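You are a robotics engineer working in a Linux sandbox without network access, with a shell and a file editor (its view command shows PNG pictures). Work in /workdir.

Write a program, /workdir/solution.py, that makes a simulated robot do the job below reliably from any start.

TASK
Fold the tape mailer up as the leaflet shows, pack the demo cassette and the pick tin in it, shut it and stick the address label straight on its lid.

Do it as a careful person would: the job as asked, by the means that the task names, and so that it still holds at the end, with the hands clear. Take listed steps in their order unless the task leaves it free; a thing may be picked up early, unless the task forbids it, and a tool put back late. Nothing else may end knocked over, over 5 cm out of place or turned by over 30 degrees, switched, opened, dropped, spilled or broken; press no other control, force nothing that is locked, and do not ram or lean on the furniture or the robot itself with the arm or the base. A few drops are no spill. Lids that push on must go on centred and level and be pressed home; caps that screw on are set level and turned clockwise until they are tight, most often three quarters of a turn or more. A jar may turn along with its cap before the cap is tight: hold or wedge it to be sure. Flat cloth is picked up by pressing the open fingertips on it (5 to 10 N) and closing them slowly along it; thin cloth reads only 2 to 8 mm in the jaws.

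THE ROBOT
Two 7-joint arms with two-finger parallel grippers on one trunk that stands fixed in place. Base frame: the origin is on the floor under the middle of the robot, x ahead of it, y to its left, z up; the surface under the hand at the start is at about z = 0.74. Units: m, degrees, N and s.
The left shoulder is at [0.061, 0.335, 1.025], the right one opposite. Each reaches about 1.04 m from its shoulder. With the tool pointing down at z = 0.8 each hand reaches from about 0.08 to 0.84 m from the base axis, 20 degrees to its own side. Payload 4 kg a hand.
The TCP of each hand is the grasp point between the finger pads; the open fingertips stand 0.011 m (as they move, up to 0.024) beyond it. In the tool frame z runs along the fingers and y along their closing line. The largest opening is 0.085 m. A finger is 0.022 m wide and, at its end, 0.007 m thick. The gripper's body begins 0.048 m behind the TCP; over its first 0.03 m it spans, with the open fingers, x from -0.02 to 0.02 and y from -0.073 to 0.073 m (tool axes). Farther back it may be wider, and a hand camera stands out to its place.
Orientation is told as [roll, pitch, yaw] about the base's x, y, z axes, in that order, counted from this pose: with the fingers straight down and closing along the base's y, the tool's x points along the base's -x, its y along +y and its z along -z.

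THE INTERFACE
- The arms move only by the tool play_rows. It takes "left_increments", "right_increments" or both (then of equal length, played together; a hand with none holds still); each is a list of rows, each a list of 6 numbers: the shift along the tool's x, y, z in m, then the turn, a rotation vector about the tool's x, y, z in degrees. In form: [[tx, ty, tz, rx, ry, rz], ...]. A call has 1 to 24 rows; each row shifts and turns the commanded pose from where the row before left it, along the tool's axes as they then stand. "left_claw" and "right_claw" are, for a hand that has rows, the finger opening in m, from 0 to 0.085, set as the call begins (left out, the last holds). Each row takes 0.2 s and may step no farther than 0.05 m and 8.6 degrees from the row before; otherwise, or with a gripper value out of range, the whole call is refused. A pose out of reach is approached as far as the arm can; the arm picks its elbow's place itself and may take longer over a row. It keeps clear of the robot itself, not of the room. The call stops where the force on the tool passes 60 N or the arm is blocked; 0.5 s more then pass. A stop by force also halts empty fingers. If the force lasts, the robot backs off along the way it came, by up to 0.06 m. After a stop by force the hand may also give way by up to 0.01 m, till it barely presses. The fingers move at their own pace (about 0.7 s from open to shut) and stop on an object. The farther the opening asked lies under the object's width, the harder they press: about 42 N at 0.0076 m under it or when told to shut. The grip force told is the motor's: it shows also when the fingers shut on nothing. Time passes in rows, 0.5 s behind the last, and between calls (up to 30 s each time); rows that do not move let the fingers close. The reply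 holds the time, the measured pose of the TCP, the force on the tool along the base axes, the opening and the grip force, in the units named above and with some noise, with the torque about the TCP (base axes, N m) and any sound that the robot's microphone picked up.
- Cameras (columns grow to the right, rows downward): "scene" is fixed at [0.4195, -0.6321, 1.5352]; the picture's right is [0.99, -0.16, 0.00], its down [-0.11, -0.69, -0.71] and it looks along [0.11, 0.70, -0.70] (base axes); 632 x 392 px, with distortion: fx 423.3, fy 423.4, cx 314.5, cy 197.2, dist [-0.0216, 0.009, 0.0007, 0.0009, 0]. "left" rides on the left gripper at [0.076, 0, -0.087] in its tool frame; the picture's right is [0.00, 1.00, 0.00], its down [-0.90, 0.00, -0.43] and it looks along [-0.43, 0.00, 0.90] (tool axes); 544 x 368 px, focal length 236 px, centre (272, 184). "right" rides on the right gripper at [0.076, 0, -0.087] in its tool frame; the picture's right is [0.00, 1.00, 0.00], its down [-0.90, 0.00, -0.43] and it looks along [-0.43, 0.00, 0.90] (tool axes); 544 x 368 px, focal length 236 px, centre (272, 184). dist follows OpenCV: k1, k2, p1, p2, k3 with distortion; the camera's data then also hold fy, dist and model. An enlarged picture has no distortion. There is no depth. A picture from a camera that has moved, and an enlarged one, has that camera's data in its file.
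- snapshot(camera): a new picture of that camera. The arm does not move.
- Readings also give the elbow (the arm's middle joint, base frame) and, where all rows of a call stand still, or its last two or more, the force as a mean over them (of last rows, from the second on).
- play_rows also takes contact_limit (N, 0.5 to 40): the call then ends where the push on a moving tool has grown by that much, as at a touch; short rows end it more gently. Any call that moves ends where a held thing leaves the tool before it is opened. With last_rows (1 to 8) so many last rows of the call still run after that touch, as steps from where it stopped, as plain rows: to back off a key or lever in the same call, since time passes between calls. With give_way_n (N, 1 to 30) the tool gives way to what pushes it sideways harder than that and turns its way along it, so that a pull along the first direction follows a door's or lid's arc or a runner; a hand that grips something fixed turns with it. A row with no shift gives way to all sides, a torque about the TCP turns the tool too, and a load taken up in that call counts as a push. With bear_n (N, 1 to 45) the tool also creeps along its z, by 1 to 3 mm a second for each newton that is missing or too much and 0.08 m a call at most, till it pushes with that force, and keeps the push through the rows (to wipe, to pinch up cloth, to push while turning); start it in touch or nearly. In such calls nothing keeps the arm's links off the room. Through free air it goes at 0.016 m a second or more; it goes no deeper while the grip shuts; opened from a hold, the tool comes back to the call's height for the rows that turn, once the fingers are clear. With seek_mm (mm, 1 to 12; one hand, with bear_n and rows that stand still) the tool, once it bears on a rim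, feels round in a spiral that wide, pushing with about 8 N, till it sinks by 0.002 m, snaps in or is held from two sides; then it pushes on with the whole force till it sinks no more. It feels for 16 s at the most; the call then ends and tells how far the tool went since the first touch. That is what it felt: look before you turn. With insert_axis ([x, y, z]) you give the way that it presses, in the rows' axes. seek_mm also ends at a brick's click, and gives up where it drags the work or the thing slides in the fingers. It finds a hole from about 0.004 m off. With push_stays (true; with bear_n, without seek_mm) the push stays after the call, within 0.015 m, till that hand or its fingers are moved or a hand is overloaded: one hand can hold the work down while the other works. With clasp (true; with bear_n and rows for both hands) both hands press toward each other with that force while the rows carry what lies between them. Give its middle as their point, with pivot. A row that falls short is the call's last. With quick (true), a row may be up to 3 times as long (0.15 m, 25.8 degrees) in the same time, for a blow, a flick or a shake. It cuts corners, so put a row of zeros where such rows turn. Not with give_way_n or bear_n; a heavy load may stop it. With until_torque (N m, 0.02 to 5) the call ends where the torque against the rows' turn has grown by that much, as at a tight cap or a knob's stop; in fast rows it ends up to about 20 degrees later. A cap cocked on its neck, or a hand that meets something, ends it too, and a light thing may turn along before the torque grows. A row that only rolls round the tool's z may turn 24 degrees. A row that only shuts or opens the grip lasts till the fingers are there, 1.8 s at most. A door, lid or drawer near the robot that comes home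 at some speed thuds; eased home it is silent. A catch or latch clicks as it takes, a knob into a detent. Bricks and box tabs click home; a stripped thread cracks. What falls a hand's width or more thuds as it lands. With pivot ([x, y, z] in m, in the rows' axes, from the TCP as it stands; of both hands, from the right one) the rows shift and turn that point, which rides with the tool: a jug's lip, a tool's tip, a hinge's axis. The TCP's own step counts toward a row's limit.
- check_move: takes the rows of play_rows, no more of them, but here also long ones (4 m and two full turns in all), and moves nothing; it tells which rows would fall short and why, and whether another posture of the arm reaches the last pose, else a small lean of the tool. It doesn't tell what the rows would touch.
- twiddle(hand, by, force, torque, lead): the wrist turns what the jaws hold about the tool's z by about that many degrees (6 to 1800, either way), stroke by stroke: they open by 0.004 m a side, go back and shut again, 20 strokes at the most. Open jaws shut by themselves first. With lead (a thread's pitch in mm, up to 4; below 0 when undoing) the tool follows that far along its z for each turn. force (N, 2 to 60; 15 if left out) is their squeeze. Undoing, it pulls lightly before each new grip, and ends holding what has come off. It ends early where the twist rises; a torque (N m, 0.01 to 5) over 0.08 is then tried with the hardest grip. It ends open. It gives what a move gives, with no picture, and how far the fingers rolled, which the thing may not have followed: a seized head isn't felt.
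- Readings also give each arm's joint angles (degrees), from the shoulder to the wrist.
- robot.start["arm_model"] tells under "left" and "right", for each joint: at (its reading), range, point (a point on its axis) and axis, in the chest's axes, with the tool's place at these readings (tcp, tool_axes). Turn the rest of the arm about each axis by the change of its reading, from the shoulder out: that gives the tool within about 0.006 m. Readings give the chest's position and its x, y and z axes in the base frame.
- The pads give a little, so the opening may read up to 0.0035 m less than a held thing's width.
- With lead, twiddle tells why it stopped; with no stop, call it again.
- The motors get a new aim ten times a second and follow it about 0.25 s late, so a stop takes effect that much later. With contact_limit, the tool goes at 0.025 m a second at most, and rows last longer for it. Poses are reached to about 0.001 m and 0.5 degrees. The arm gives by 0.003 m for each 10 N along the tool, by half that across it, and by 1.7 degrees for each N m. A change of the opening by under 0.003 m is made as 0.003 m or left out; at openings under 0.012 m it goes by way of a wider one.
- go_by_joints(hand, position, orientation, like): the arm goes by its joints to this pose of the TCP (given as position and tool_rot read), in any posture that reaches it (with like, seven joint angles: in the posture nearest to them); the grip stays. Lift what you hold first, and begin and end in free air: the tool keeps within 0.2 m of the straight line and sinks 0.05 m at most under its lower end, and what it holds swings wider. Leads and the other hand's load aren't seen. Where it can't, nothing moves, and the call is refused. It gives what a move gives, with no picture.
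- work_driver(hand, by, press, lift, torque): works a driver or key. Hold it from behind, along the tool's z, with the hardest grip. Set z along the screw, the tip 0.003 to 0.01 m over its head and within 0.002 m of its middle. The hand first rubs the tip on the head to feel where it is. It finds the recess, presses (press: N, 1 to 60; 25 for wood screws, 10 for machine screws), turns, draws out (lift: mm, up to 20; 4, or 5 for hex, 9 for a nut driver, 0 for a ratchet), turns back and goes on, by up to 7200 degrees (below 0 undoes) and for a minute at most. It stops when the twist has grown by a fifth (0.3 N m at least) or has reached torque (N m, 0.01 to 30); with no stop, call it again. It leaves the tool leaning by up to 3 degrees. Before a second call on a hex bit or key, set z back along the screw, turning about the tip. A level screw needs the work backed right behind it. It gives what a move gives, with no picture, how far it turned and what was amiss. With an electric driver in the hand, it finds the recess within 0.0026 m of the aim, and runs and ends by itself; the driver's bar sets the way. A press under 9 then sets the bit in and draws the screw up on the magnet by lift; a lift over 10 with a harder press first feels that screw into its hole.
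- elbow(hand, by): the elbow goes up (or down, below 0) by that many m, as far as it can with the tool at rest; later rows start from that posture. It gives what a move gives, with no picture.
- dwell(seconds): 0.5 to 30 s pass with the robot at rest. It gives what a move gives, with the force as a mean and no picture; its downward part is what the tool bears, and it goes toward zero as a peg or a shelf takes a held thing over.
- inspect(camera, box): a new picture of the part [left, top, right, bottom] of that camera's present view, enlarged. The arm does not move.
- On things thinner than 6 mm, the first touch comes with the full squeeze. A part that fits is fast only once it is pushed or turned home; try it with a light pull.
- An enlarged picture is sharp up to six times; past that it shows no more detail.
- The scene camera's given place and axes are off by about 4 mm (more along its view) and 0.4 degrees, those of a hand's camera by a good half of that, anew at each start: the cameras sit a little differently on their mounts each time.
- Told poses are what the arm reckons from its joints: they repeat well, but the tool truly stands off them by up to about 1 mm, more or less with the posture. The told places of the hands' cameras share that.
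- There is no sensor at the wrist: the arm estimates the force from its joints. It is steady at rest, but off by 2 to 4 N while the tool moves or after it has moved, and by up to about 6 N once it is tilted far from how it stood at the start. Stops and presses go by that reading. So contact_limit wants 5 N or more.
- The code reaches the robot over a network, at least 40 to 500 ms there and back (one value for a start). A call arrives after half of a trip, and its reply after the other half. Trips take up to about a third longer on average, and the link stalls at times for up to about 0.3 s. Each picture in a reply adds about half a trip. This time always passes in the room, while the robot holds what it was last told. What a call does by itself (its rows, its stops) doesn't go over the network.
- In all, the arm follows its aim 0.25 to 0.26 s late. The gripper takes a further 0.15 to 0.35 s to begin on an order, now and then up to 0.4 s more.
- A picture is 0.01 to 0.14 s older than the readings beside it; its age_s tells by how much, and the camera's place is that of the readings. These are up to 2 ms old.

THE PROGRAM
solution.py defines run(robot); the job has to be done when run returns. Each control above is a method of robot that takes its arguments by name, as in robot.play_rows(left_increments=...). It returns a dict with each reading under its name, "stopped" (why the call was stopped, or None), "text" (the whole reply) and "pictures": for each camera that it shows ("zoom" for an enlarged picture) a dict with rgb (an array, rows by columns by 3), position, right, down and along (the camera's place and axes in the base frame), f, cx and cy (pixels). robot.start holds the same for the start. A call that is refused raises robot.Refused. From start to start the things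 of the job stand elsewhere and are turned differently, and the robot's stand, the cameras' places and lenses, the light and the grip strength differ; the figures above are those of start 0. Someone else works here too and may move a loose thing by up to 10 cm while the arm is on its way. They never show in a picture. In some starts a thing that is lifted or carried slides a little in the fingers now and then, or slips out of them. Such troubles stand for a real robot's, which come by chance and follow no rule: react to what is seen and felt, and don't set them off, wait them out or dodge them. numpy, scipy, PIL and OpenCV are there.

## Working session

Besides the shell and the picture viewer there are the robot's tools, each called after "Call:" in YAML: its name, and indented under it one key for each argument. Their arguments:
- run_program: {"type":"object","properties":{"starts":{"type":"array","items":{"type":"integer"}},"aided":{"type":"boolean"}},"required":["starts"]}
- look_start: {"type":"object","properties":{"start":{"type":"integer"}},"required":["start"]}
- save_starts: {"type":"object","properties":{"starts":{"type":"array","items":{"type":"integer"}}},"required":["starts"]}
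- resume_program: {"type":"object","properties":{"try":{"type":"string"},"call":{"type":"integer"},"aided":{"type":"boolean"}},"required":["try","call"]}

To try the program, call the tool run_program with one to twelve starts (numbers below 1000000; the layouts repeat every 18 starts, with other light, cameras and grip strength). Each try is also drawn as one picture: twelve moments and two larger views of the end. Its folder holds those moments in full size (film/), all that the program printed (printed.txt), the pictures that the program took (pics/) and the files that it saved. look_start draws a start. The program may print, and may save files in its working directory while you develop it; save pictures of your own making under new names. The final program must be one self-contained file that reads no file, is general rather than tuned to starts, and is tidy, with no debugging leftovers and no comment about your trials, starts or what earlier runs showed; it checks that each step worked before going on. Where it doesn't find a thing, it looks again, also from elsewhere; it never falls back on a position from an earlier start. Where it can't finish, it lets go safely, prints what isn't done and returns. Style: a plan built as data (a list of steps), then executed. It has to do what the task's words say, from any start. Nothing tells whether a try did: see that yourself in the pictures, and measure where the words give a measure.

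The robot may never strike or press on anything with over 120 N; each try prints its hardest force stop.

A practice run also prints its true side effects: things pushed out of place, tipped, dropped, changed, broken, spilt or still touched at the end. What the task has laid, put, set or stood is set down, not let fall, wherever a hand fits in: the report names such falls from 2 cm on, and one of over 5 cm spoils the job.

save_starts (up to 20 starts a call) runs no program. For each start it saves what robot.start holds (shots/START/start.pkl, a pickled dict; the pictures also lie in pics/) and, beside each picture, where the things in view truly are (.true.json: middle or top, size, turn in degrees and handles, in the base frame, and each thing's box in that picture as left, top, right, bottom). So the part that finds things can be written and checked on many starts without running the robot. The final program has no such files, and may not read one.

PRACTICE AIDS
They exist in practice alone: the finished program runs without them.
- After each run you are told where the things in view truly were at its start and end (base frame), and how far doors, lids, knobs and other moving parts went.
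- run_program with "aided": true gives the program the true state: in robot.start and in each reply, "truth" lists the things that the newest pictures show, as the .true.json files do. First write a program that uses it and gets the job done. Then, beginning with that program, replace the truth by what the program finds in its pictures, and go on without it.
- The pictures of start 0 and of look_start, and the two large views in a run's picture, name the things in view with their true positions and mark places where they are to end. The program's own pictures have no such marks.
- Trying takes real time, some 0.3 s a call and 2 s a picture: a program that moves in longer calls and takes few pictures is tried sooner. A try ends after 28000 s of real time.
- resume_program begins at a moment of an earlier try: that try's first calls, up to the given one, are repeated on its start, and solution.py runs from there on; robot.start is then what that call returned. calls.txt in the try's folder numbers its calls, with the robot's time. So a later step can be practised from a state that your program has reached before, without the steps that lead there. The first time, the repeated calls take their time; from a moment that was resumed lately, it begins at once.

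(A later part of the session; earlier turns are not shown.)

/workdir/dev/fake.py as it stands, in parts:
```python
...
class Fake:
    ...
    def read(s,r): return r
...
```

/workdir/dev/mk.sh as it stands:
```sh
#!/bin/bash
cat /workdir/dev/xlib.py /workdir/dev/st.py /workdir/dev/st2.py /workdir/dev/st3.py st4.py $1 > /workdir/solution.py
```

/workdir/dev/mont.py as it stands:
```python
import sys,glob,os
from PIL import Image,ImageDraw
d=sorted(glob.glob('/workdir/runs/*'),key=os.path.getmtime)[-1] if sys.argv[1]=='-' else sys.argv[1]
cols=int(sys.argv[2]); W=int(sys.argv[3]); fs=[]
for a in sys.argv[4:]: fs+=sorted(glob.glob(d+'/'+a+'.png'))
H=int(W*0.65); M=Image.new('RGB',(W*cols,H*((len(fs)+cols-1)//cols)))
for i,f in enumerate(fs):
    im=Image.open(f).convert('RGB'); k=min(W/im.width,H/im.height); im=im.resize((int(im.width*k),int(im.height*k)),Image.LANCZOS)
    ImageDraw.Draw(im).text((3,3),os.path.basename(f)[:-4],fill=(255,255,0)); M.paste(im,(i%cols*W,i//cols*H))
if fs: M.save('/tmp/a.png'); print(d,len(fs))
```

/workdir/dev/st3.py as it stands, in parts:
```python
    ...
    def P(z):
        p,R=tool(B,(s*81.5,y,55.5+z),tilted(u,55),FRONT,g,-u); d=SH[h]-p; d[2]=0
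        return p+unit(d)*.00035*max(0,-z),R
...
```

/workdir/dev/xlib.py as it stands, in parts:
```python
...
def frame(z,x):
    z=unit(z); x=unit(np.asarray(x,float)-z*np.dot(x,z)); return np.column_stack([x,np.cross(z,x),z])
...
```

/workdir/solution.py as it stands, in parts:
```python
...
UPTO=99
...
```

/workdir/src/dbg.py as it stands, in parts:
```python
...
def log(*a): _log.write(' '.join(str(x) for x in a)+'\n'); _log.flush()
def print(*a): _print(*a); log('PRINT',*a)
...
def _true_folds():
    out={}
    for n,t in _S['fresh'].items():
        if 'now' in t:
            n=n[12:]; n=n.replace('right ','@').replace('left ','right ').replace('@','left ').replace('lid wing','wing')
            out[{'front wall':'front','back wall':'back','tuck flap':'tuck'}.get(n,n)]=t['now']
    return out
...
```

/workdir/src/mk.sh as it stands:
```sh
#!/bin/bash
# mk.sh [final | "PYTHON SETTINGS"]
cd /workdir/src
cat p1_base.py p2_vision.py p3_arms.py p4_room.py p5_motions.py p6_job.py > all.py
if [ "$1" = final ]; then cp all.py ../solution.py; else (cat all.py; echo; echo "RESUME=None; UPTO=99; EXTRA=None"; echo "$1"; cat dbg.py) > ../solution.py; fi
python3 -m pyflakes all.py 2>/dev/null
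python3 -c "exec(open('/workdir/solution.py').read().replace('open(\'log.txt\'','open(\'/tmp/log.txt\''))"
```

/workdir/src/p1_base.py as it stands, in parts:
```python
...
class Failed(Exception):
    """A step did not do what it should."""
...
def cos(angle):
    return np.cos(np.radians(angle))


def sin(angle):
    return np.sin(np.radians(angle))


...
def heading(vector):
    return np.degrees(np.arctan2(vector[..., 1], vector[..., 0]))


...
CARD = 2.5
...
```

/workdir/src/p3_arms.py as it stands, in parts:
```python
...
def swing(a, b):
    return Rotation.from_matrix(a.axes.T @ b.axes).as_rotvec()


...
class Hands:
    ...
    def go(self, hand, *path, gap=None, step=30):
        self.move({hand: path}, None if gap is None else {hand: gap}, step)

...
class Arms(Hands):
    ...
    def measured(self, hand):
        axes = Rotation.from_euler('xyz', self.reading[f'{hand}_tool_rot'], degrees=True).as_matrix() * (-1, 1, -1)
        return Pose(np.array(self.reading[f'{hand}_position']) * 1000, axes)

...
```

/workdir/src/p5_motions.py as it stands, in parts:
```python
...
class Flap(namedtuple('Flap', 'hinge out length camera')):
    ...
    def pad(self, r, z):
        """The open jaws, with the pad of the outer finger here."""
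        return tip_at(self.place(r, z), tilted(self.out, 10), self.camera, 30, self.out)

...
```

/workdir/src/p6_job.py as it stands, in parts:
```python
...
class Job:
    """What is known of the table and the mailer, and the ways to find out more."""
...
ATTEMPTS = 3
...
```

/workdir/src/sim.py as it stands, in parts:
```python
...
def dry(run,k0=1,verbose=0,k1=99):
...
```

Call:
run_program:
  starts: [38,41,44,49]
  aided: true

```text
start 38: the program ran to its end; ended at 174 s after 105 calls; force stops 0; side effects: none; picture: runs/074_start38/film.png
truly, at the start (base frame, m): tape mailer middle [0.472, 0.202, 0.742], turned -119.0 degrees; demo cassette middle [0.554, 0.484, 0.786], turned -57.0 degrees; tape mailer inside top [0.475, 0.2, 0.743], turned -119.0 degrees; pick tin middle [0.496, 0.445, 0.76], turned -57.0 degrees; address label middle [0.497, -0.214, 0.816], turned -98.0 degrees; tape mailer right inner wall middle [0.388, 0.052, 0.742], turned to -0.0 degrees (shut 90.0, open 0.0); tape mailer right wall top middle [0.403, 0.078, 0.742], turned to -0.0 degrees (shut 90.0, open 0.0); order board middle [0.529, 0.467, 0.752], turned -57.0 degrees; tape mailer right outer wall middle [0.418, 0.105, 0.742], turned to -0.0 degrees (shut 90.0, open 0.0); tape mailer right back ear middle [0.488, 0.077, 0.742], turned to -0.0 degrees (shut 90.0, open 0.0); tape mailer right front ear middle [0.357, 0.15, 0.742], turned to 0.0 degrees (shut 90.0, open 0.0); red synthesizer lead middle [0.696, 0.615, 0.75]; tape mailer right lid wing middle [0.559, 0.048, 0.742], turned to 0.0 degrees (shut 90.0, open 0.0); tape mailer left inner wall middle [0.555, 0.352, 0.741], turned to -0.0 degrees (shut 90.0, open 0.0); yellow synthesizer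 lead middle [0.697, 0.673, 0.75]; tape mailer back wall middle [0.539, 0.165, 0.742], turned to -0.0 degrees (shut 90.0, open 0.0)
truly, at the end (base frame, m): tape mailer middle [0.478, 0.197, 0.742], turned -118.0 degrees; demo cassette middle [0.552, 0.487, 0.786], turned -56.0 degrees; tape mailer inside top [0.481, 0.195, 0.743], turned -118.0 degrees; pick tin middle [0.496, 0.445, 0.76], turned -56.0 degrees; address label middle [0.497, -0.214, 0.816], turned -98.0 degrees; tape mailer right inner wall middle [0.398, 0.045, 0.742], turned to -0.0 degrees (shut 90.0, open 0.0); tape mailer right wall top middle [0.412, 0.071, 0.742], turned to -0.0 degrees (shut 90.0, open 0.0); tape mailer right outer wall middle [0.427, 0.099, 0.742], turned to 0.0 degrees (shut 90.0, open 0.0); tape mailer left front ear middle [0.458, 0.321, 0.742], turned to 0.0 degrees (shut 90.0, open 0.0); tape mailer right front ear middle [0.365, 0.142, 0.742], turned to 0.0 degrees (shut 90.0, open 0.0); tape mailer right back ear middle [0.498, 0.073, 0.742], turned to 0.0 degrees (shut 90.0, open 0.0); tape mailer front wall middle [0.41, 0.232, 0.742], turned to 0.1 degrees (shut 90.0, open 0.0); tape mailer left outer wall middle [0.529, 0.296, 0.742], turned to 0.1 degrees (shut 90.0, open 0.0); tape mailer left wall top middle [0.543, 0.323, 0.742], turned to -0.2 degrees (shut 90.0, open 0.0); tape mailer left inner wall middle [0.557, 0.35, 0.742], turned to -0.1 degrees (shut 90.0, open 0.0); order board middle [0.53, 0.467, 0.752], turned -56.0 degrees
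truly, parts that move: tape mailer right inner wall turns from 90 (shut) to 0 (open) degrees: -0 at the start, -0 to -0 on the way, -0 at the end; tape mailer right wall top turns from 90 (shut) to 0 (open) degrees: -0 at the start, -0 to -0 on the way, -0 at the end; tape mailer right outer wall turns from 90 (shut) to 0 (open) degrees: -0 at the start, -0 to 0.1 on the way, 0 at the end; tape mailer right back ear turns from 90 (shut) to 0 (open) degrees: -0 at the start, -0 to -0 on the way, 0 at the end; tape mailer right front ear turns from 90 (shut) to 0 (open) degrees: 0 at the start, 0 to 0 on the way, 0 at the end; tape mailer right lid wing turns from 90 (shut) to 0 (open) degrees: 0 at the start, 0 to 0 on the way, -0 at the end; tape mailer left inner wall turns from 90 (shut) to 0 (open) degrees: -0 at the start, -0.1 to -0 on the way, -0.1 at the end; tape mailer back wall turns from 90 (shut) to 0 (open) degrees: -0 at the start, -0 to 0.2 on the way, 0.1 at the end
stand the front wall up: the edge of the card did not come up
Gave up (it did not work in 3 attempts). Not done: stand the front wall up; lift the back wall; stand the back wall up; turn the left ears in; roll the left side over its ears; turn the right ears in; roll the right side over its ears; pack the cassette; pack the pick tin; turn the left wing in; turn the right wing in; bend the tuck flap; shut the lid; stick the label on

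start 41: the program ran to its end; ended at 169 s after 90 calls; force stops 0; side effects: none; picture: runs/074_start41/film.png
truly, at the start (base frame, m): tape mailer middle [0.489, 0.198, 0.741], turned -128.0 degrees; demo cassette middle [0.524, 0.427, 0.786], turned -116.0 degrees; tape mailer inside top [0.492, 0.196, 0.743], turned -128.0 degrees; pick tin middle [0.461, 0.457, 0.76], turned -116.0 degrees; address label middle [0.522, -0.27, 0.816], turned -59.0 degrees; tape mailer right inner wall middle [0.383, 0.063, 0.741], turned to -0.0 degrees (shut 90.0, open 0.0); tape mailer right wall top middle [0.401, 0.087, 0.741], turned to -0.0 degrees (shut 90.0, open 0.0); tape mailer right outer wall middle [0.42, 0.111, 0.741], turned to -0.0 degrees (shut 90.0, open 0.0); order board middle [0.497, 0.44, 0.751], turned -116.0 degrees; tape mailer right back ear middle [0.485, 0.072, 0.741], turned to 0.0 degrees (shut 90.0, open 0.0); tape mailer right front ear middle [0.368, 0.165, 0.741], turned to -0.0 degrees (shut 90.0, open 0.0); tape mailer left front ear middle [0.493, 0.324, 0.741], turned to -0.0 degrees (shut 90.0, open 0.0); tape mailer right lid wing middle [0.551, 0.032, 0.741], turned to 0.0 degrees (shut 90.0, open 0.0); tape mailer left inner wall middle [0.596, 0.333, 0.741], turned to -0.0 degrees (shut 90.0, open 0.0); tape mailer left wall top middle [0.577, 0.31, 0.741], turned to -0.0 degrees (shut 90.0, open 0.0); tape mailer left outer wall middle [0.558, 0.285, 0.741], turned to -0.0 degrees (shut 90.0, open 0.0)
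truly, at the end (base frame, m): tape mailer middle [0.498, 0.19, 0.742], turned -128.0 degrees; demo cassette middle [0.524, 0.427, 0.786], turned -116.0 degrees; tape mailer inside top [0.501, 0.188, 0.743], turned -128.0 degrees; pick tin middle [0.461, 0.457, 0.76], turned -116.0 degrees; address label middle [0.522, -0.27, 0.816], turned -59.0 degrees; tape mailer right inner wall middle [0.393, 0.055, 0.742], turned to -0.0 degrees (shut 90.0, open 0.0); tape mailer right wall top middle [0.411, 0.078, 0.742], turned to -0.1 degrees (shut 90.0, open 0.0); tape mailer right outer wall middle [0.43, 0.103, 0.742], turned to 0.4 degrees (shut 90.0, open 0.0); tape mailer left front ear middle [0.503, 0.315, 0.75], turned to 0.2 degrees (shut 90.0, open 0.0); tape mailer right back ear middle [0.495, 0.064, 0.742], turned to 0.1 degrees (shut 90.0, open 0.0); tape mailer front wall middle [0.439, 0.236, 0.75], turned to 18.9 degrees (shut 90.0, open 0.0); tape mailer right front ear middle [0.378, 0.156, 0.75], turned to 0.0 degrees (shut 90.0, open 0.0); order board middle [0.497, 0.44, 0.751], turned -116.0 degrees; tape mailer right lid wing middle [0.561, 0.024, 0.742], turned to -0.0 degrees (shut 90.0, open 0.0); tape mailer left outer wall middle [0.567, 0.278, 0.742], turned to 0.8 degrees (shut 90.0, open 0.0); tape mailer left wall top middle [0.586, 0.302, 0.742], turned to -0.0 degrees (shut 90.0, open 0.0)
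truly, parts that move: tape mailer right inner wall turns from 90 (shut) to 0 (open) degrees: -0 at the start, -0 to -0 on the way, -0 at the end; tape mailer right wall top turns from 90 (shut) to 0 (open) degrees: -0 at the start, -0.1 to -0 on the way, -0.1 at the end; tape mailer right outer wall turns from 90 (shut) to 0 (open) degrees: -0 at the start, -0 to 0.9 on the way, 0.4 at the end; tape mailer right back ear turns from 90 (shut) to 0 (open) degrees: 0 at the start, 0 to 0.1 on the way, 0.1 at the end; tape mailer right front ear turns from 90 (shut) to 0 (open) degrees: -0 at the start, -0 to 0.1 on the way, 0 at the end; tape mailer left front ear turns from 90 (shut) to 0 (open) degrees: -0 at the start, -0 to 0.3 on the way, 0.2 at the end; tape mailer right lid wing turns from 90 (shut) to 0 (open) degrees: 0 at the start, 0 to 0 on the way, -0 at the end; tape mailer left inner wall turns from 90 (shut) to 0 (open) degrees: -0 at the start, -0 to -0 on the way, -0 at the end
Gave up (it did not work in 3 attempts). Not done: stand the front wall up; lift the back wall; stand the back wall up; turn the left ears in; roll the left side over its ears; turn the right ears in; roll the right side over its ears; pack the cassette; pack the pick tin; turn the left wing in; turn the right wing in; bend the tuck flap; shut the lid; stick the label on

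start 44: the program ran to its end; ended at 129 s after 83 calls; force stops 0; side effects: none; picture: runs/074_start44/film.png
truly, at the start (base frame, m): tape mailer middle [0.634, -0.029, 0.741], turned -89.0 degrees; demo cassette middle [0.735, 0.334, 0.786], turned 46.0 degrees; tape mailer inside top [0.638, -0.029, 0.743], turned -89.0 degrees; pick tin middle [0.785, 0.284, 0.76], turned 46.0 degrees; address label middle [0.589, -0.359, 0.816], turned -82.0 degrees; tape mailer right front ear middle [0.561, -0.131, 0.741], turned to -0.0 degrees (shut 90.0, open 0.0); tape mailer right inner wall middle [0.637, -0.201, 0.741], turned to -0.0 degrees (shut 90.0, open 0.0); label feeder middle [0.644, -0.351, 0.777], turned -82.0 degrees; tape mailer right wall top middle [0.636, -0.171, 0.741], turned to -0.0 degrees (shut 90.0, open 0.0); tape mailer right outer wall middle [0.636, -0.14, 0.741], turned to -0.0 degrees (shut 90.0, open 0.0); tape mailer left inner wall middle [0.632, 0.143, 0.741], turned to -0.0 degrees (shut 90.0, open 0.0); tape mailer left front ear middle [0.558, 0.071, 0.741], turned to -0.0 degrees (shut 90.0, open 0.0); tape mailer left wall top middle [0.632, 0.113, 0.741], turned to -0.0 degrees (shut 90.0, open 0.0); tape mailer front wall middle [0.558, -0.03, 0.741], turned to 0.0 degrees (shut 90.0, open 0.0); tape mailer left outer wall middle [0.633, 0.082, 0.741], turned to -0.0 degrees (shut 90.0, open 0.0); tape mailer right back ear middle [0.711, -0.129, 0.741], turned to 0.0 degrees (shut 90.0, open 0.0)
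truly, at the end (base frame, m): tape mailer middle [0.642, -0.028, 0.742], turned -89.0 degrees; demo cassette middle [0.735, 0.334, 0.786], turned 46.0 degrees; tape mailer inside top [0.646, -0.028, 0.743], turned -89.0 degrees; pick tin middle [0.785, 0.284, 0.76], turned 46.0 degrees; address label middle [0.589, -0.359, 0.816], turned -82.0 degrees; tape mailer left front ear middle [0.582, 0.072, 0.766], turned to -5.8 degrees (shut 90.0, open 0.0); tape mailer right front ear middle [0.586, -0.13, 0.766], turned to -5.8 degrees (shut 90.0, open 0.0); tape mailer left inner wall middle [0.638, 0.144, 0.743], turned to -0.0 degrees (shut 90.0, open 0.0); tape mailer left wall top middle [0.639, 0.114, 0.742], turned to -0.1 degrees (shut 90.0, open 0.0); tape mailer right inner wall middle [0.646, -0.2, 0.742], turned to -0.0 degrees (shut 90.0, open 0.0); tape mailer right wall top middle [0.645, -0.17, 0.742], turned to -0.1 degrees (shut 90.0, open 0.0); tape mailer left outer wall middle [0.64, 0.083, 0.742], turned to 0.8 degrees (shut 90.0, open 0.0); tape mailer right outer wall middle [0.644, -0.139, 0.742], turned to 0.3 degrees (shut 90.0, open 0.0); tape mailer front wall middle [0.586, -0.029, 0.768], turned to 74.5 degrees (shut 90.0, open 0.0); label feeder middle [0.644, -0.351, 0.777], turned -82.0 degrees; tape mailer left back ear middle [0.715, 0.075, 0.742], turned to 0.6 degrees (shut 90.0, open 0.0)
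truly, parts that move: tape mailer right front ear turns from 90 (shut) to 0 (open) degrees: -0 at the start, -17.8 to -0 on the way, -5.8 at the end; tape mailer right inner wall turns from 90 (shut) to 0 (open) degrees: -0 at the start, -0 to -0 on the way, -0 at the end; tape mailer right wall top turns from 90 (shut) to 0 (open) degrees: -0 at the start, -0.1 to -0 on the way, -0.1 at the end; tape mailer right outer wall turns from 90 (shut) to 0 (open) degrees: -0 at the start, -0 to 0.4 on the way, 0.3 at the end; tape mailer left inner wall turns from 90 (shut) to 0 (open) degrees: -0 at the start, -0 to -0 on the way, -0 at the end; tape mailer left front ear turns from 90 (shut) to 0 (open) degrees: -0 at the start, -17.8 to -0 on the way, -5.8 at the end; tape mailer left wall top turns from 90 (shut) to 0 (open) degrees: -0 at the start, -0.1 to -0 on the way, -0.1 at the end; tape mailer front wall turns from 90 (shut) to 0 (open) degrees: 0 at the start, 0 to 142.7 on the way, 74.5 at the end
Gave up (it did not work in 3 attempts). Not done: stand the front wall up; lift the back wall; stand the back wall up; turn the left ears in; roll the left side over its ears; turn the right ears in; roll the right side over its ears; pack the cassette; pack the pick tin; turn the left wing in; turn the right wing in; bend the tuck flap; shut the lid; stick the label on

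start 49: the program ran to its end; ended at 66 s after 66 calls; force stops 3, the hardest at 66 N; side effects: none; picture: runs/074_start49/film.png
truly, at the start (base frame, m): tape mailer middle [0.628, -0.043, 0.741], turned -22.0 degrees; demo cassette middle [0.564, 0.286, 0.786], turned -143.0 degrees; tape mailer inside top [0.629, -0.039, 0.743], turned -22.0 degrees; pick tin middle [0.522, 0.342, 0.76], turned -143.0 degrees; address label middle [0.56, -0.225, 0.816], turned -106.0 degrees; label feeder middle [0.613, -0.24, 0.777], turned -106.0 degrees; tape mailer left front ear middle [0.506, -0.075, 0.741], turned to -0.0 degrees (shut 90.0, open 0.0); tape mailer front wall middle [0.599, -0.113, 0.741], turned to 0.0 degrees (shut 90.0, open 0.0); tape mailer left outer wall middle [0.525, -0.001, 0.741], turned to -0.0 degrees (shut 90.0, open 0.0); tape mailer right front ear middle [0.693, -0.15, 0.741], turned to -0.0 degrees (shut 90.0, open 0.0); tape mailer left wall top middle [0.496, 0.01, 0.741], turned to -0.0 degrees (shut 90.0, open 0.0); tape mailer left inner wall middle [0.468, 0.021, 0.741], turned to -0.0 degrees (shut 90.0, open 0.0); order board middle [0.546, 0.31, 0.751], turned -143.0 degrees; tape mailer right outer wall middle [0.731, -0.084, 0.741], turned to -0.0 degrees (shut 90.0, open 0.0); tape mailer left back ear middle [0.562, 0.064, 0.741], turned to 0.0 degrees (shut 90.0, open 0.0); tape mailer back wall middle [0.656, 0.028, 0.741], turned to -0.0 degrees (shut 90.0, open 0.0)
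truly, at the end (base frame, m): tape mailer middle [0.63, -0.043, 0.742], turned -22.0 degrees; demo cassette middle [0.564, 0.286, 0.786], turned -143.0 degrees; tape mailer inside top [0.632, -0.039, 0.743], turned -22.0 degrees; pick tin middle [0.522, 0.342, 0.76], turned -143.0 degrees; address label middle [0.56, -0.225, 0.816], turned -106.0 degrees; label feeder middle [0.613, -0.24, 0.777], turned -106.0 degrees; tape mailer left back ear middle [0.564, 0.064, 0.742], turned to 0.0 degrees (shut 90.0, open 0.0); tape mailer left lid wing middle [0.601, 0.132, 0.742], turned to -0.0 degrees (shut 90.0, open 0.0); tape mailer front wall middle [0.602, -0.114, 0.742], turned to 0.0 degrees (shut 90.0, open 0.0); tape mailer left wall top middle [0.498, 0.009, 0.742], turned to -0.0 degrees (shut 90.0, open 0.0); tape mailer left inner wall middle [0.471, 0.021, 0.742], turned to -0.0 degrees (shut 90.0, open 0.0); tape mailer left outer wall middle [0.527, -0.002, 0.742], turned to 0.0 degrees (shut 90.0, open 0.0); tape mailer left front ear middle [0.509, -0.075, 0.742], turned to -0.0 degrees (shut 90.0, open 0.0); tape mailer lid middle [0.686, 0.098, 0.742], turned to -0.0 degrees (shut 90.0, open 0.0); tape mailer back wall middle [0.659, 0.028, 0.742], turned to 0.0 degrees (shut 90.0, open 0.0); tape mailer right front ear middle [0.697, -0.15, 0.742], turned to 0.0 degrees (shut 90.0, open 0.0)
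truly, parts that move: tape mailer left front ear turns from 90 (shut) to 0 (open) degrees: -0 at the start, -0 to -0 on the way, -0 at the end; tape mailer front wall turns from 90 (shut) to 0 (open) degrees: 0 at the start, 0 to 0 on the way, 0 at the end; tape mailer left outer wall turns from 90 (shut) to 0 (open) degrees: -0 at the start, -0 to -0 on the way, 0 at the end; tape mailer right front ear turns from 90 (shut) to 0 (open) degrees: -0 at the start, -0 to -0 on the way, 0 at the end; tape mailer left wall top turns from 90 (shut) to 0 (open) degrees: -0 at the start, -0 to -0 on the way, -0 at the end; tape mailer left inner wall turns from 90 (shut) to 0 (open) degrees: -0 at the start, -0 to -0 on the way, -0 at the end; tape mailer right outer wall turns from 90 (shut) to 0 (open) degrees: -0 at the start, -0 to -0 on the way, 0 at the end; tape mailer left back ear turns from 90 (shut) to 0 (open) degrees: 0 at the start, 0 to 0 on the way, 0 at the end
stand the front wall up: stopped in row 2 (right hand): the force on the tool passed its limit at 66 N (the readings are from after the stop); the commanded pose is now the measured one
stand the front wall up: stopped in row 2 (right hand): the force on the tool passed its limit at 66 N (the readings are from after the stop); the commanded pose is now the measured one
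stand the front wall up: stopped in row 2 (right hand): the force on the tool passed its limit at 66 N (the readings are from after the stop); the commanded pose is now the measured one
Gave up (it did not work in 3 attempts). Not done: stand the front wall up; lift the back wall; stand the back wall up; turn the left ears in; roll the left side over its ears; turn the right ears in; roll the right side over its ears; pack the cassette; pack the pick tin; turn the left wing in; turn the right wing in; bend the tuck flap; shut the lid; stick the label on
```

```bash
/workdir/dev/L | grep -v -E "^   width|^  play|glance|^   give" | cut -c1-190
```

```text
== 074_start38
STEP 0 find the things on the table call 0 t=0/0
  find#1 pick tin 0.57 [496.2 444.8 769.1] 123 err [-0.3 -0.1 -0.9] -0.0
  find#2 cassette 0.70 [557.1 480.3 821.1] 123 err [-4.8 -0.6 -0.9] 0.4
  find#3 address label 0.71 [ 497.3 -213.2  815.7] 82 err [ 0.8 -0.2 -0.3] -0.4
  survey#4 c15 q0.93 (472 203 -119) err [-0.3 -0.6] -0.1 
  edge 303.0 table 740.2
STEP 1 stand the front wall up call 15 t=19/33
  look#6 c40 q0.90 (473 202 -119) err [-1.1  0.2] 0.2 front=-1/-0
PRINT stand the front wall up: the edge of the card did not come up
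  look#8 c70 q0.90 (476 200 -118) err [-0.4 -0.3] -0.0 front=-1/0
  look#10 c105 q0.90 (478 198 -118) err [-0.7 -0.3] 0.5 front=-1/0
PRINT Gave up (it did not work in 3 attempts). Not done: stand the front wall up; lift the back wall; stand the back wall up; turn the left ears in; roll the left side over its ears; turn th
END call 105 real 347
== 074_start41
STEP 0 find the things on the table call 0 t=0/0
  find#1 pick tin 0.53 [462.2 455.1 769.1] 64 err [-1.2 -2.   0.1] 0.3
  find#2 cassette 0.70 [521.8 420.7 821.1] 64 err [-6.6 -0.8  0.1] 0.1
  find#3 address label 0.64 [ 521.3 -270.9  816.6] 121 err [-0.4  1.1  0.6] 0.2
  survey#4 c15 q0.96 (489 197 -128) err [0.9 0.3] -0.4 
  edge 303.0 table 740.2
STEP 1 stand the front wall up call 15 t=18/35
  look#6 c40 q0.93 (491 195 -128) err [1.  0.8] -0.0 front=-0/-0
  look#8 c65 q0.94 (493 193 -128) err [0.9 0.4] 0.2 front=3/4
  look#10 c90 q0.92 (498 189 -128) err [0.8 0.7] -0.1 front=19/19
PRINT Gave up (it did not work in 3 attempts). Not done: stand the front wall up; lift the back wall; stand the back wall up; turn the left ears in; roll the left side over its ears; turn th
END call 90 real 331
== 074_start44
STEP 0 find the things on the table call 0 t=0/0
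  find#1 pick tin 0.15 [944.6 457.2 768.8] 3 err [168.1 165.   -0.2] -43.1
  find#2 cassette 0.39 [962.1 355.8 809.8] 19 err [222.2 -51.9 -11.2] -27.4
  find#3 address label 0.72 [ 588.5 -360.7  815.6] 98 err [-1.6  0.7 -0.4] 0.1
  survey#4 c15 q0.96 (634 -30 -89) err [1.1 0.1] -0.3 
  edge 447.0 table 739.8
STEP 1 stand the front wall up call 15 t=14/30
  look#6 c40 q0.93 (636 -30 -89) err [ 0.6 -0.6] 0.1 front=4/5
  look#8 c65 q0.89 (639 -29 -89) err [1.2 0.2] 0.3 front=72/72 LfrontE=0/-5 RfrontE=-1/-5
  look#10 c83 q0.86 (642 -29 -89) err [ 0.7 -0.1] 0.1 front=75/74 LfrontE=-1/-6 RfrontE=-2/-6
PRINT Gave up (it did not work in 3 attempts). Not done: stand the front wall up; lift the back wall; stand the back wall up; turn the left ears in; roll the left side over its ears; turn th
END call 83 real 270
== 074_start49
STEP 0 find the things on the table call 0 t=0/0
  find#1 pick tin 0.34 [520.8 335.9 770.2] 38 err [-4.7 -4.   1.2] 0.6
  find#2 cassette 0.56 [560.3 281.1 822. ] 37 err [-5.9 -1.6  1. ] 0.5
  find#3 address label 0.80 [ 559.8 -226.1  817.1] 74 err [-1.1 -0.1  1.1] -0.2
  survey#4 c15 q0.94 (628 -44 -22) err [-0. -1.] 0.1 
  edge 399.0 table 741.2
STEP 1 stand the front wall up call 15 t=13/28
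   TEXT 23 stopped in row 2 (right hand): the force on the tool passed its limit at 66 N (the readings are from after the stop); the commanded pose is now the measured one
PRINT stand the front wall up: stopped in row 2 (right hand): the force on the tool passed its limit at 66 N (the readings are from after the stop); the commanded pose is now the measured on
  look#6 c32 q0.94 (628 -44 -22) err [ 0.6 -0.5] 0.2 front=-0/-0
   TEXT 40 stopped in row 2 (right hand): the force on the tool passed its limit at 66 N (the readings are from after the stop); the commanded pose is now the measured one
PRINT stand the front wall up: stopped in row 2 (right hand): the force on the tool passed its limit at 66 N (the readings are from after the stop); the commanded pose is now the measured on
  look#8 c49 q0.94 (630 -44 -22) err [ 0.7 -0.4] 0.3 front=-0/-0
   TEXT 57 stopped in row 2 (right hand): the force on the tool passed its limit at 66 N (the readings are from after the stop); the commanded pose is now the measured one
PRINT stand the front wall up: stopped in row 2 (right hand): the force on the tool passed its limit at 66 N (the readings are from after the stop); the commanded pose is now the measured on
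  look#10 c66 q0.94 (630 -44 -22) err [ 0.8 -0.6] 0.4 front=-0/0
PRINT Gave up (it did not work in 3 attempts). Not done: stand the front wall up; lift the back wall; stand the back wall up; turn the left ears in; roll the left side over its ears; turn th
END call 66 real 145
```

```bash
cd /workdir/runs; for s in 38 41 44 49; do echo == $s; grep -E "give|play|glance" 074_start$s/log.txt | sed 's/   give//; s/  */ /g' | tr '\n' ';' | sed 's/ play/\n play/g' | cut -c1-420; echo; done; grep -E "give" 073_start9/log.txt | head -3; cd ../src; cat > t8.py <<'E'
exec(open('sim.py').read().split("if __name__")[0])
_e=Job.easiest
def e(job,ways):
    w=_e(job,ways); k=w[0].keywords; f=w[1].keywords
    print('   holder',k['hand'],k['spot'],'az %.0f'%heading(k['up']),'cam %.0f'%heading(k['camera']),'| pry',f['hand'],f['flap'].camera); return w
Job.easiest=e
for r in sys.argv[1:]: dry(r,1,0,1)
E
python3 t8.py 072_start9 074_start38 074_start41 074_start44 074_start49
```

```text
== 38

 play c15 cost 4.49; glance#5 c20 q0.86 (472 202 -119) err [0.1 0. ] 0.0 ; l [ 0.5 -2.1 3.3]; l [-0.3 -3.8 2.1]; l [-0.6 -1.7 -0.4];
 play c40 cost 4.45; glance#7 c45 q0.87 (473 201 -119) err [-0.7 0.8] 0.4 ; l [ 0.1 -1.4 3.3]; l [ 0.5 -3.8 2.1]; l [-0.4 -0.6 0.2]; l [ 0.6 -1.7 3.2]; l [-0.2 -3.5 2.1]; l [ 0. -1.1 0.4]; l [ 0.6 -2. 3.3]; l [-0.5 -2.7 1.9]; l [ 0.2 -1.3 -0.2];
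 play c70 cost 4.17; glance#9 c75 q0.87 (476 199 -118) err [-0.2 0.1] 0.1 ; l [-0.8 -0.8 3.2]; l [-0.3 -4.1 2.1]; l [-0.4 -0.6 -0.6]; l [-0.3 -1.1 3.3]; l [-0.3 -4.2 1.7]; l [ 0.1 -1.2 -0.4]; l [-0.2 -1.2 3.2]; l [-0.3 -4.7 2.1]; l [-0.8 -0.9 -0.7];

== 41

 play c15 cost 2.39; glance#5 c20 q0.85 (489 198 -128) err [0.4 0.1] -0.4 ; l [-1.2 -0.6 3.2]; l [-1.1 -3.6 1.9]; l [-0.5 -7.3 -2.4];
 play c40 cost 2.40; glance#7 c45 q0.83 (491 195 -128) err [0.3 0.7] -0.0 ; l [ 0.8 -0.1 3.4]; l [ 0.3 -3.8 2. ]; l [ 0.7 -6.7 -1.2];
 play c65 cost 2.24; glance#9 c70 q0.82 (493 193 -128) err [0.3 0.8] 0.3 ; l [-0.5 0.3 3.4]; l [-0.6 -3.9 1.9]; l [ 0.1 -5.9 -1.3];

== 44

 play c15 cost 2.45; glance#5 c20 q0.91 (634 -30 -89) err [ 0.8 -0.2] -0.3 ; r [-0.3 -0.7 3.1]; r [-0.8 -4.2 1.9]; r [-0. -6.1 -2.6];
 play c40 cost 2.45; glance#7 c45 q0.91 (636 -29 -89) err [ 0.3 -0.7] 0.1 ; r [-0.7 0.9 3. ]; r [-1.4 -3.5 2.1]; r [-0.8 -3.9 -2. ];
 play c65 cost 2.48; glance#9 c70 q0.82 (639 -29 -89) err [ 0.7 -0.8] 0.4 RfrontE=-1/-5;

== 49

 play c15 cost 3.59; glance#5 c20 q0.92 (627 -43 -22) err [-0.6 -0.6] 0.1 ;
 play c32 cost 3.58; glance#7 c37 q0.92 (628 -43 -22) err [ 0.2 -0.1] 0.1 ;
 play c49 cost 3.68; glance#9 c54 q0.90 (629 -43 -22) err [ 0.3 -0. ] 0.2 ;

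   give right [0.2 0.8 4.4] [-3.   1.5 12.5]
   give right [0.7 3.9 2.3] [0.6 6.9 5.7]
   give right [-0.4  0.8  4.5] [-2.6  2.2 12.2]
== 072_start9 edge 303.0
   holder right (-24, 32) az 104 cam -166 | pry left [-1. -0. -0.]
  1 c0.42 
  calls 22 t 43
== 074_start38 edge 303.0
   holder right (-24, 32) az 20 cam 110 | pry left [1. 0. 0.]
  1 c4.49 near=-13@fold_front_wall:906 hands=2@fold_front_wall:908
  calls 22 t 49
== 074_start41 edge 303.0
   holder right (-24, 32) az 76 cam 166 | pry left [1. 0. 0.]
  1 c2.39 
  calls 22 t 49
== 074_start44 edge 447.0
   holder left (-24, 32) az 160 cam 70 | pry right [-1. -0. -0.]
  1 c2.45 hands=2@fold_front_wall:908
  calls 22 t 48
== 074_start49 edge 399.0
   holder left (24, 32) az 104 cam 14 | pry right [1. 0. 0.]
  1 c3.59 room=-3@pry:894
  calls 22 t 43
```

```bash
cd /workdir/runs; ls 074_start41/film 074_start44/film | tr '\n' ' '; sed -n '16,40p' 074_start41/calls.txt | tr '\n' ';'; python3 ../dev/mont.py /workdir/runs 3 520 074_start41/film/0[2-4]* 074_start44/film/0[2-4]* 074_start49/film/0[3-5]*
```

```text
074_start41/film: 00_0s.png 01_12s.png 02_31s.png 03_42s.png 04_56s.png 05_74s.png 06_85s.png 07_105s.png 08_118s.png 09_132s.png 10_158s.png 11_169s.png  074_start44/film: 00_0s.png 01_11s.png 02_26s.png 03_32s.png 04_46s.png 05_61s.png 06_74s.png 07_88s.png 08_98s.png 09_104s.png 10_118s.png 11_129s.png 16 25.6 s play_rows;17 27.0 s play_rows;18 31.1 s play_rows;19 31.5 s snapshot;20 32.1 s snapshot;21 33.9 s play_rows;22 35.0 s play_rows;23 36.3 s play_rows;24 38.0 s play_rows;25 40.5 s play_rows;26 41.8 s play_rows;27 44.7 s play_rows;28 46.1 s play_rows;29 47.9 s play_rows;30 50.8 s play_rows;31 55.7 s dwell;32 58.5 s play_rows;33 59.7 s play_rows;34 61.2 s play_rows;35 65.5 s play_rows;36 65.8 s snapshot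;37 66.4 s snapshot;38 68.2 s play_rows;39 68.6 s snapshot;40 69.2 s snapshot;
```

View /tmp/a.png

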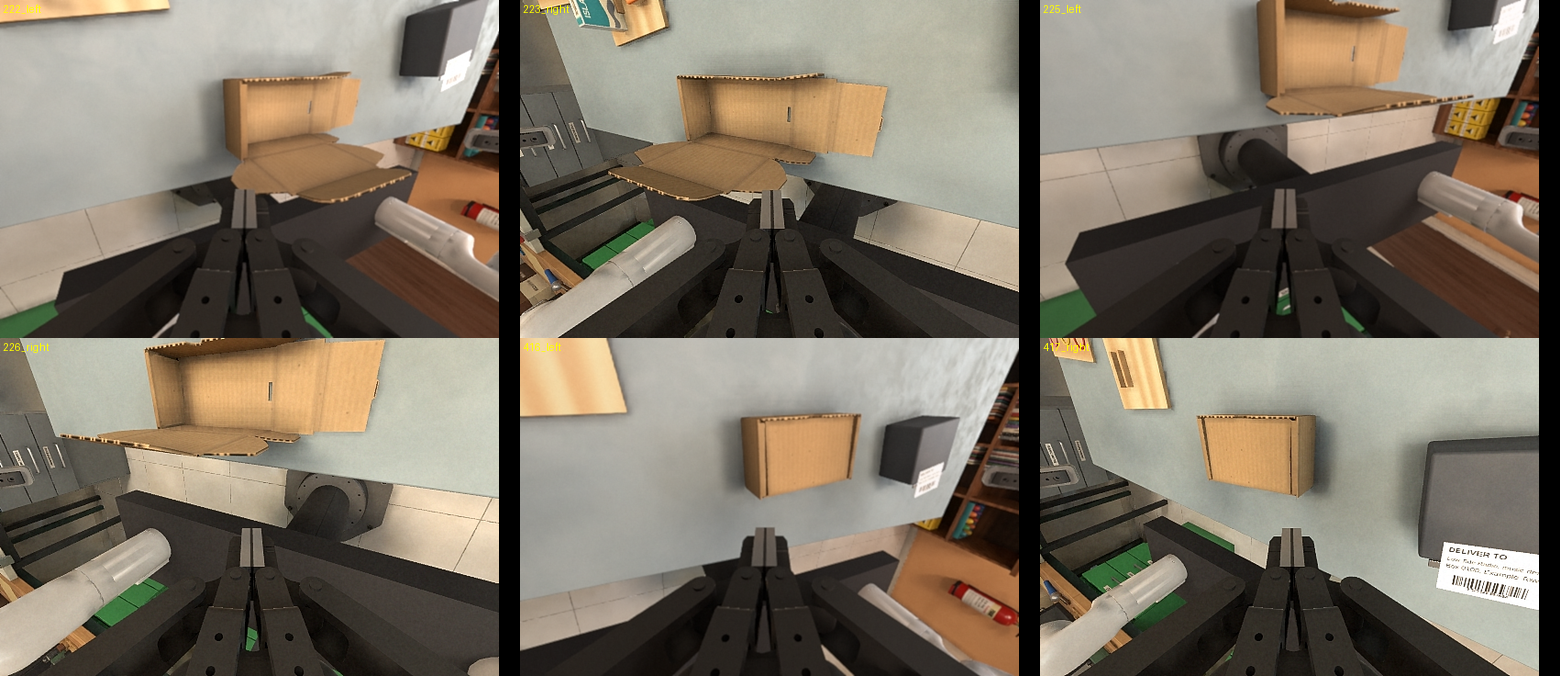

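```bash
cd /tmp; python3 /workdir/dev/mont.py /workdir/runs 3 520 '074_start41/film/0[23]*' '074_start44/film/0[23]*' '074_start49/film/0[34]*'
```

```text
/workdir/runs 6
```

View /tmp/a.png

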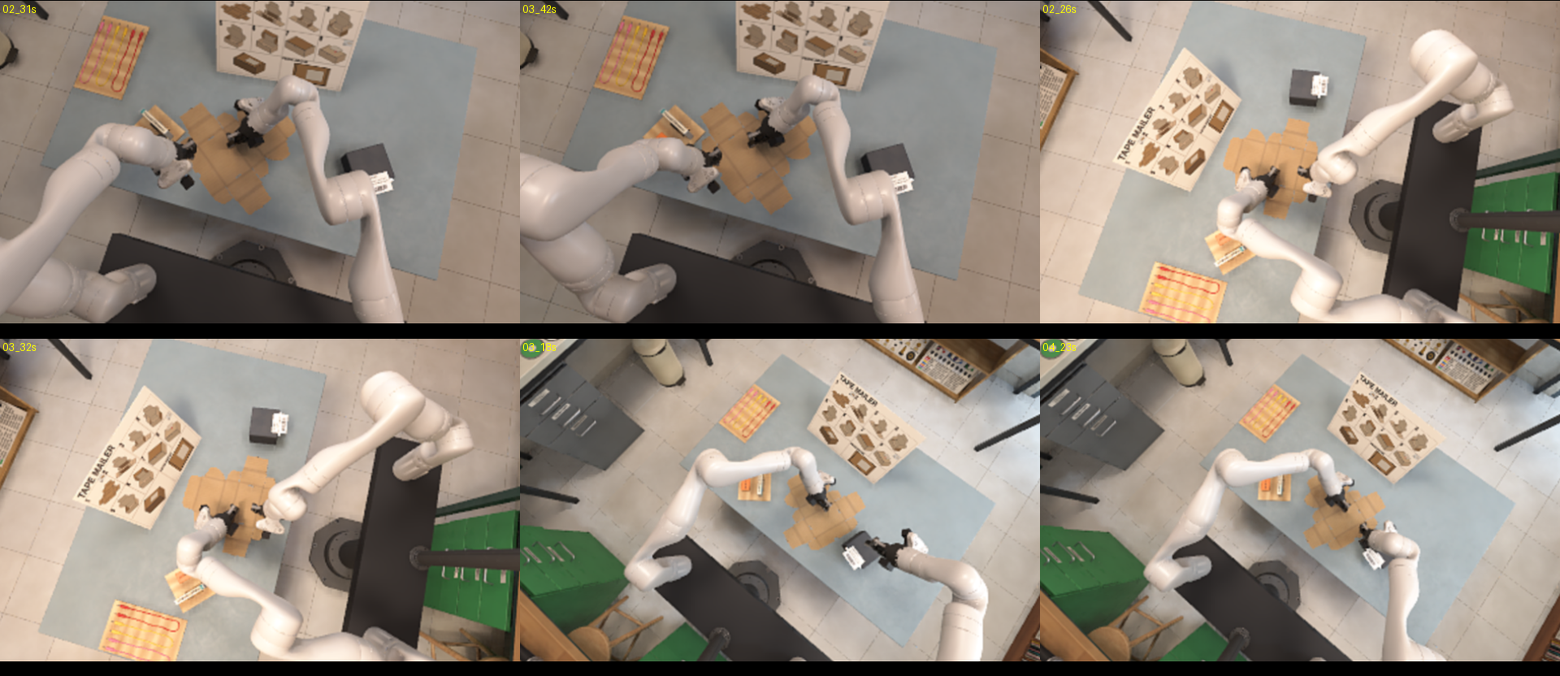

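```bash
cd /workdir/src; cat > x1.py <<'E'
RESUME=('074_start41',1); UPTO=1; ATTEMPTS=1
def probe(arms,hand,tag,hinges=('front',),cam=None):
    _S['fresh']={}; r=arms.robot.snapshot(camera=cam or hand); r['pictures'][cam or hand]['rgb']; tf=_true_folds(); m=_S['fresh'].get('tape mailer')
    g=(arms.measured(hand).at-arms.aim[hand].at)@arms.frame.axes
    log('   ',tag,'give',g,'F',np.array(arms.reading[hand+'_force'])@arms.frame.axes,'rot %.1f'%np.degrees(np.linalg.norm(swing(arms.aim[hand],arms.measured(hand)))),[round(tf.get(h,np.nan),1) for h in hinges],'' if m is None else (np.array(m['centre'])*1000-arms.frame.origin)@arms.frame.axes)
def tip_up(arms, hand, flap, push):
    if isinstance(arms,Rehearsal): return True
    length = flap.length; P=partial(probe,arms,hand)
    arms.go(hand, flap.pad(length + 8, 9)); P('above')
    arms.go(hand, flap.pad(length + 7, -2), step=6); P('down')
    arms.go(hand, flap.pad(length + 7, -0.5), flap.pad(length - 5, -0.5), step=4); P('push')
    for angle, less in ((2, 0), (6, 0), (10, 0), (15, 0), (21, 0), (28, 1), (35, 2), (43, 3)):
        arms.go(hand,flap.pad((length - push + less) * cos(angle), (length - push + less) * sin(angle) + min(angle / 10, 2) - 0.5)); P(angle)
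    arms.go(hand, flap.pad(length * cos(43) + 6, length * sin(43) + 3), flap.pad(length + 8, length * sin(43))); P('released')
    arms.go(hand, flap.pad(length + 8, 4)); P('low')
    for angle, depth in ((16, 10), (26, 9), (36, 8), (46, 8), (55, 8), (64, 10), (72, 15), (82, 24)):
        arms.go(hand,flap.pad(length * cos(angle) - depth * sin(10), CARD / 2 + length * sin(angle) - depth * cos(10))); P(angle)
    raise Failed('x')
E
./mk.sh "$(cat x1.py)"
```

```text
(no output)
```

Call:
resume_program:
  try: "074_start41"
  call: 15
  aided: true

```text
start 41: the program ran to its end; ended at 80 s after 57 calls; force stops 0; side effects: none; picture: runs/075_start41/film.png
truly, at the start (base frame, m): tape mailer middle [0.489, 0.198, 0.741], turned -128.0 degrees; demo cassette middle [0.524, 0.427, 0.786], turned -116.0 degrees; tape mailer inside top [0.492, 0.196, 0.743], turned -128.0 degrees; pick tin middle [0.461, 0.457, 0.76], turned -116.0 degrees; address label middle [0.522, -0.27, 0.816], turned -59.0 degrees; tape mailer right inner wall middle [0.383, 0.063, 0.741], turned to -0.0 degrees (shut 90.0, open 0.0); tape mailer right wall top middle [0.401, 0.087, 0.741], turned to -0.0 degrees (shut 90.0, open 0.0); tape mailer right outer wall middle [0.42, 0.111, 0.741], turned to -0.0 degrees (shut 90.0, open 0.0); order board middle [0.497, 0.44, 0.751], turned -116.0 degrees; tape mailer right back ear middle [0.485, 0.072, 0.741], turned to 0.0 degrees (shut 90.0, open 0.0); tape mailer right front ear middle [0.368, 0.165, 0.741], turned to -0.0 degrees (shut 90.0, open 0.0); tape mailer left front ear middle [0.493, 0.324, 0.741], turned to -0.0 degrees (shut 90.0, open 0.0); tape mailer right lid wing middle [0.551, 0.032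, 0.741], turned to 0.0 degrees (shut 90.0, open 0.0); tape mailer left inner wall middle [0.596, 0.333, 0.741], turned to -0.0 degrees (shut 90.0, open 0.0); tape mailer left wall top middle [0.577, 0.31, 0.741], turned to -0.0 degrees (shut 90.0, open 0.0); tape mailer left outer wall middle [0.558, 0.285, 0.741], turned to -0.0 degrees (shut 90.0, open 0.0)
truly, at the end (base frame, m): tape mailer middle [0.491, 0.196, 0.742], turned -128.0 degrees; demo cassette middle [0.524, 0.427, 0.786], turned -116.0 degrees; tape mailer inside top [0.494, 0.194, 0.743], turned -128.0 degrees; pick tin middle [0.461, 0.457, 0.76], turned -116.0 degrees; address label middle [0.522, -0.27, 0.816], turned -59.0 degrees; tape mailer right inner wall middle [0.385, 0.061, 0.742], turned to -0.0 degrees (shut 90.0, open 0.0); tape mailer right wall top middle [0.404, 0.084, 0.742], turned to -0.0 degrees (shut 90.0, open 0.0); tape mailer right outer wall middle [0.423, 0.109, 0.742], turned to 0.3 degrees (shut 90.0, open 0.0); tape mailer right back ear middle [0.488, 0.07, 0.742], turned to 0.1 degrees (shut 90.0, open 0.0); tape mailer left front ear middle [0.494, 0.322, 0.742], turned to 0.0 degrees (shut 90.0, open 0.0); order board middle [0.497, 0.44, 0.751], turned -116.0 degrees; tape mailer front wall middle [0.431, 0.243, 0.742], turned to -0.0 degrees (shut 90.0, open 0.0); tape mailer right front ear middle [0.37, 0.163, 0.742], turned to 0.0 degrees (shut 90.0, open 0.0); tape mailer right lid wing middle [0.554, 0.03, 0.742], turned to -0.0 degrees (shut 90.0, open 0.0); tape mailer left outer wall middle [0.56, 0.283, 0.742], turned to 0.4 degrees (shut 90.0, open 0.0); tape mailer left wall top middle [0.579, 0.308, 0.742], turned to -0.0 degrees (shut 90.0,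 open 0.0)
truly, parts that move: tape mailer right inner wall turns from 90 (shut) to 0 (open) degrees: -0 at the start, -0 to -0 on the way, -0 at the end; tape mailer right wall top turns from 90 (shut) to 0 (open) degrees: -0 at the start, -0 to -0 on the way, -0 at the end; tape mailer right outer wall turns from 90 (shut) to 0 (open) degrees: -0 at the start, -0 to 0.9 on the way, 0.3 at the end; tape mailer right back ear turns from 90 (shut) to 0 (open) degrees: 0 at the start, 0 to 0.1 on the way, 0.1 at the end; tape mailer right front ear turns from 90 (shut) to 0 (open) degrees: -0 at the start, -0 to -0 on the way, 0 at the end; tape mailer left front ear turns from 90 (shut) to 0 (open) degrees: -0 at the start, -0 to -0 on the way, 0 at the end; tape mailer right lid wing turns from 90 (shut) to 0 (open) degrees: 0 at the start, 0 to 0 on the way, -0 at the end; tape mailer left inner wall turns from 90 (shut) to 0 (open) degrees: -0 at the start, -0 to -0 on the way, -0 at the end
stand the front wall up: x
Gave up (it did not work in 1 attempts). Not done: stand the front wall up; lift the back wall; stand the back wall up; turn the left ears in; roll the left side over its ears; turn the right ears in; roll the right side over its ears; pack the cassette; pack the pick tin; turn the left wing in; turn the right wing in; bend the tuck flap; shut the lid; stick the label on
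```

```bash
/workdir/dev/L | cut -c1-150
```

```text
== 075_start41
STEP 1 stand the front wall up call 15 t=19/33
  play c15 cost 2.39
  glance#5 c20 q0.83 (489 197 -128) err [0.6 0.4] -0.4 
    above give [-0.8 -0.4 -0.4] F [ 1.3  1.1 -0.9] rot 0.5 [-0.0] [-0.6 -0.4  0.8]
    down give [-0.9 -0.9  3.4] F [ 1.3 -0.7  9.5] rot 0.4 [-0.0] [-0.6 -0.4  0.8]
    push give [-1.  -3.7  1.9] F [ 0.4 -4.5  5.8] rot 0.8 [-0.0] [-0.6 -0.4  0.8]
    2 give [-0.8 -4.8 -0.1] F [-0.1 -6.6  1.5] rot 0.9 [0.0] [-0.4  1.   0.8]
    6 give [-0.4 -4.3 -2.2] F [ 0.3 -4.4 -2.2] rot 0.8 [1.5] [-1.   1.8  0.8]
    10 give [-0.3 -4.7 -2.3] F [-0.1 -4.2 -3.2] rot 0.7 [4.6] [-1.   1.8  1.8]
    15 give [-0.  -4.6 -2.5] F [ 0.3 -6.4 -3.7] rot 0.8 [6.2] [-0.2  2.4  2.8]
    21 give [-0.2 -5.2 -2.3] F [ 0.5 -6.9 -3.7] rot 0.9 [7.6] [-0.2  2.4  3.8]
    28 give [-0.  -5.2 -2.2] F [-0.1 -7.7 -2.5] rot 0.9 [9.7] [-0.9  3.2  4.8]
    35 give [ 0.1 -6.2 -2.5] F [ 0.4 -8.1 -3.2] rot 1.0 [11.6] [-0.9  3.2  5.8]
    43 give [-0.3 -7.4 -2.3] F [ 1.5 -9.8 -2.4] rot 1.1 [14.5] [-0.1  3.9  7.8]
    released give [-0.3  0.  -0.1] F [ 0.8  0.8 -0.8] rot 0.5 [-0.0] [-0.9  3.2  0.8]
    low give [-1.3 -0.7 -0.7] F [ 1.3  1.3 -0.3] rot 0.4 [-0.0] [-0.9  3.2  0.8]
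    16 give [-0.3 -0.5 -0. ] F [ 1.   0.9 -2. ] rot 0.4 [-0.0] [-0.9  3.2  0.8]
    26 give [-1.2 -0.8 -0.4] F [ 2.1  1.3 -2.6] rot 0.5 [-0.0] [-0.9  3.2  0.8]
    36 give [-0.6  0.1 -0.5] F [ 2.1  0.6 -2.8] rot 0.4 [-0.0] [-0.9  3.2  0.8]
    46 give [-0.9 -0.8 -0. ] F [ 0.6  1.8 -2.7] rot 0.4 [-0.0] [-0.9  3.2  0.8]
    55 give [-0.9 -1.   0.2] F [ 0.5  1.4 -2.4] rot 0.5 [-0.0] [-0.9  3.2  0.8]
    64 give [-1.2 -0.5 -0.4] F [ 0.4  0.  -2.5] rot 0.4 [-0.0] [-0.9  3.2  0.8]
    72 give [-0.6 -0.6 -0.8] F [ 1.5  1.  -1.2] rot 0.5 [-0.0] [-0.9  3.2  0.8]
    82 give [-1.3 -0.1 -1. ] F [ 0.6  0.6 -0.9] rot 0.5 [-0.0] [-0.9  3.2  0.8]
PRINT stand the front wall up: x
  look#6 c72 q0.93 (491 195 -128) err [1.1 0.5] -0.1 front=-0/-0
PRINT Gave up (it did not work in 1 attempts). Not done: stand the front wall up; lift the back wall; stand the back wall up; turn the left ears in; r
END call 72 real 170
```

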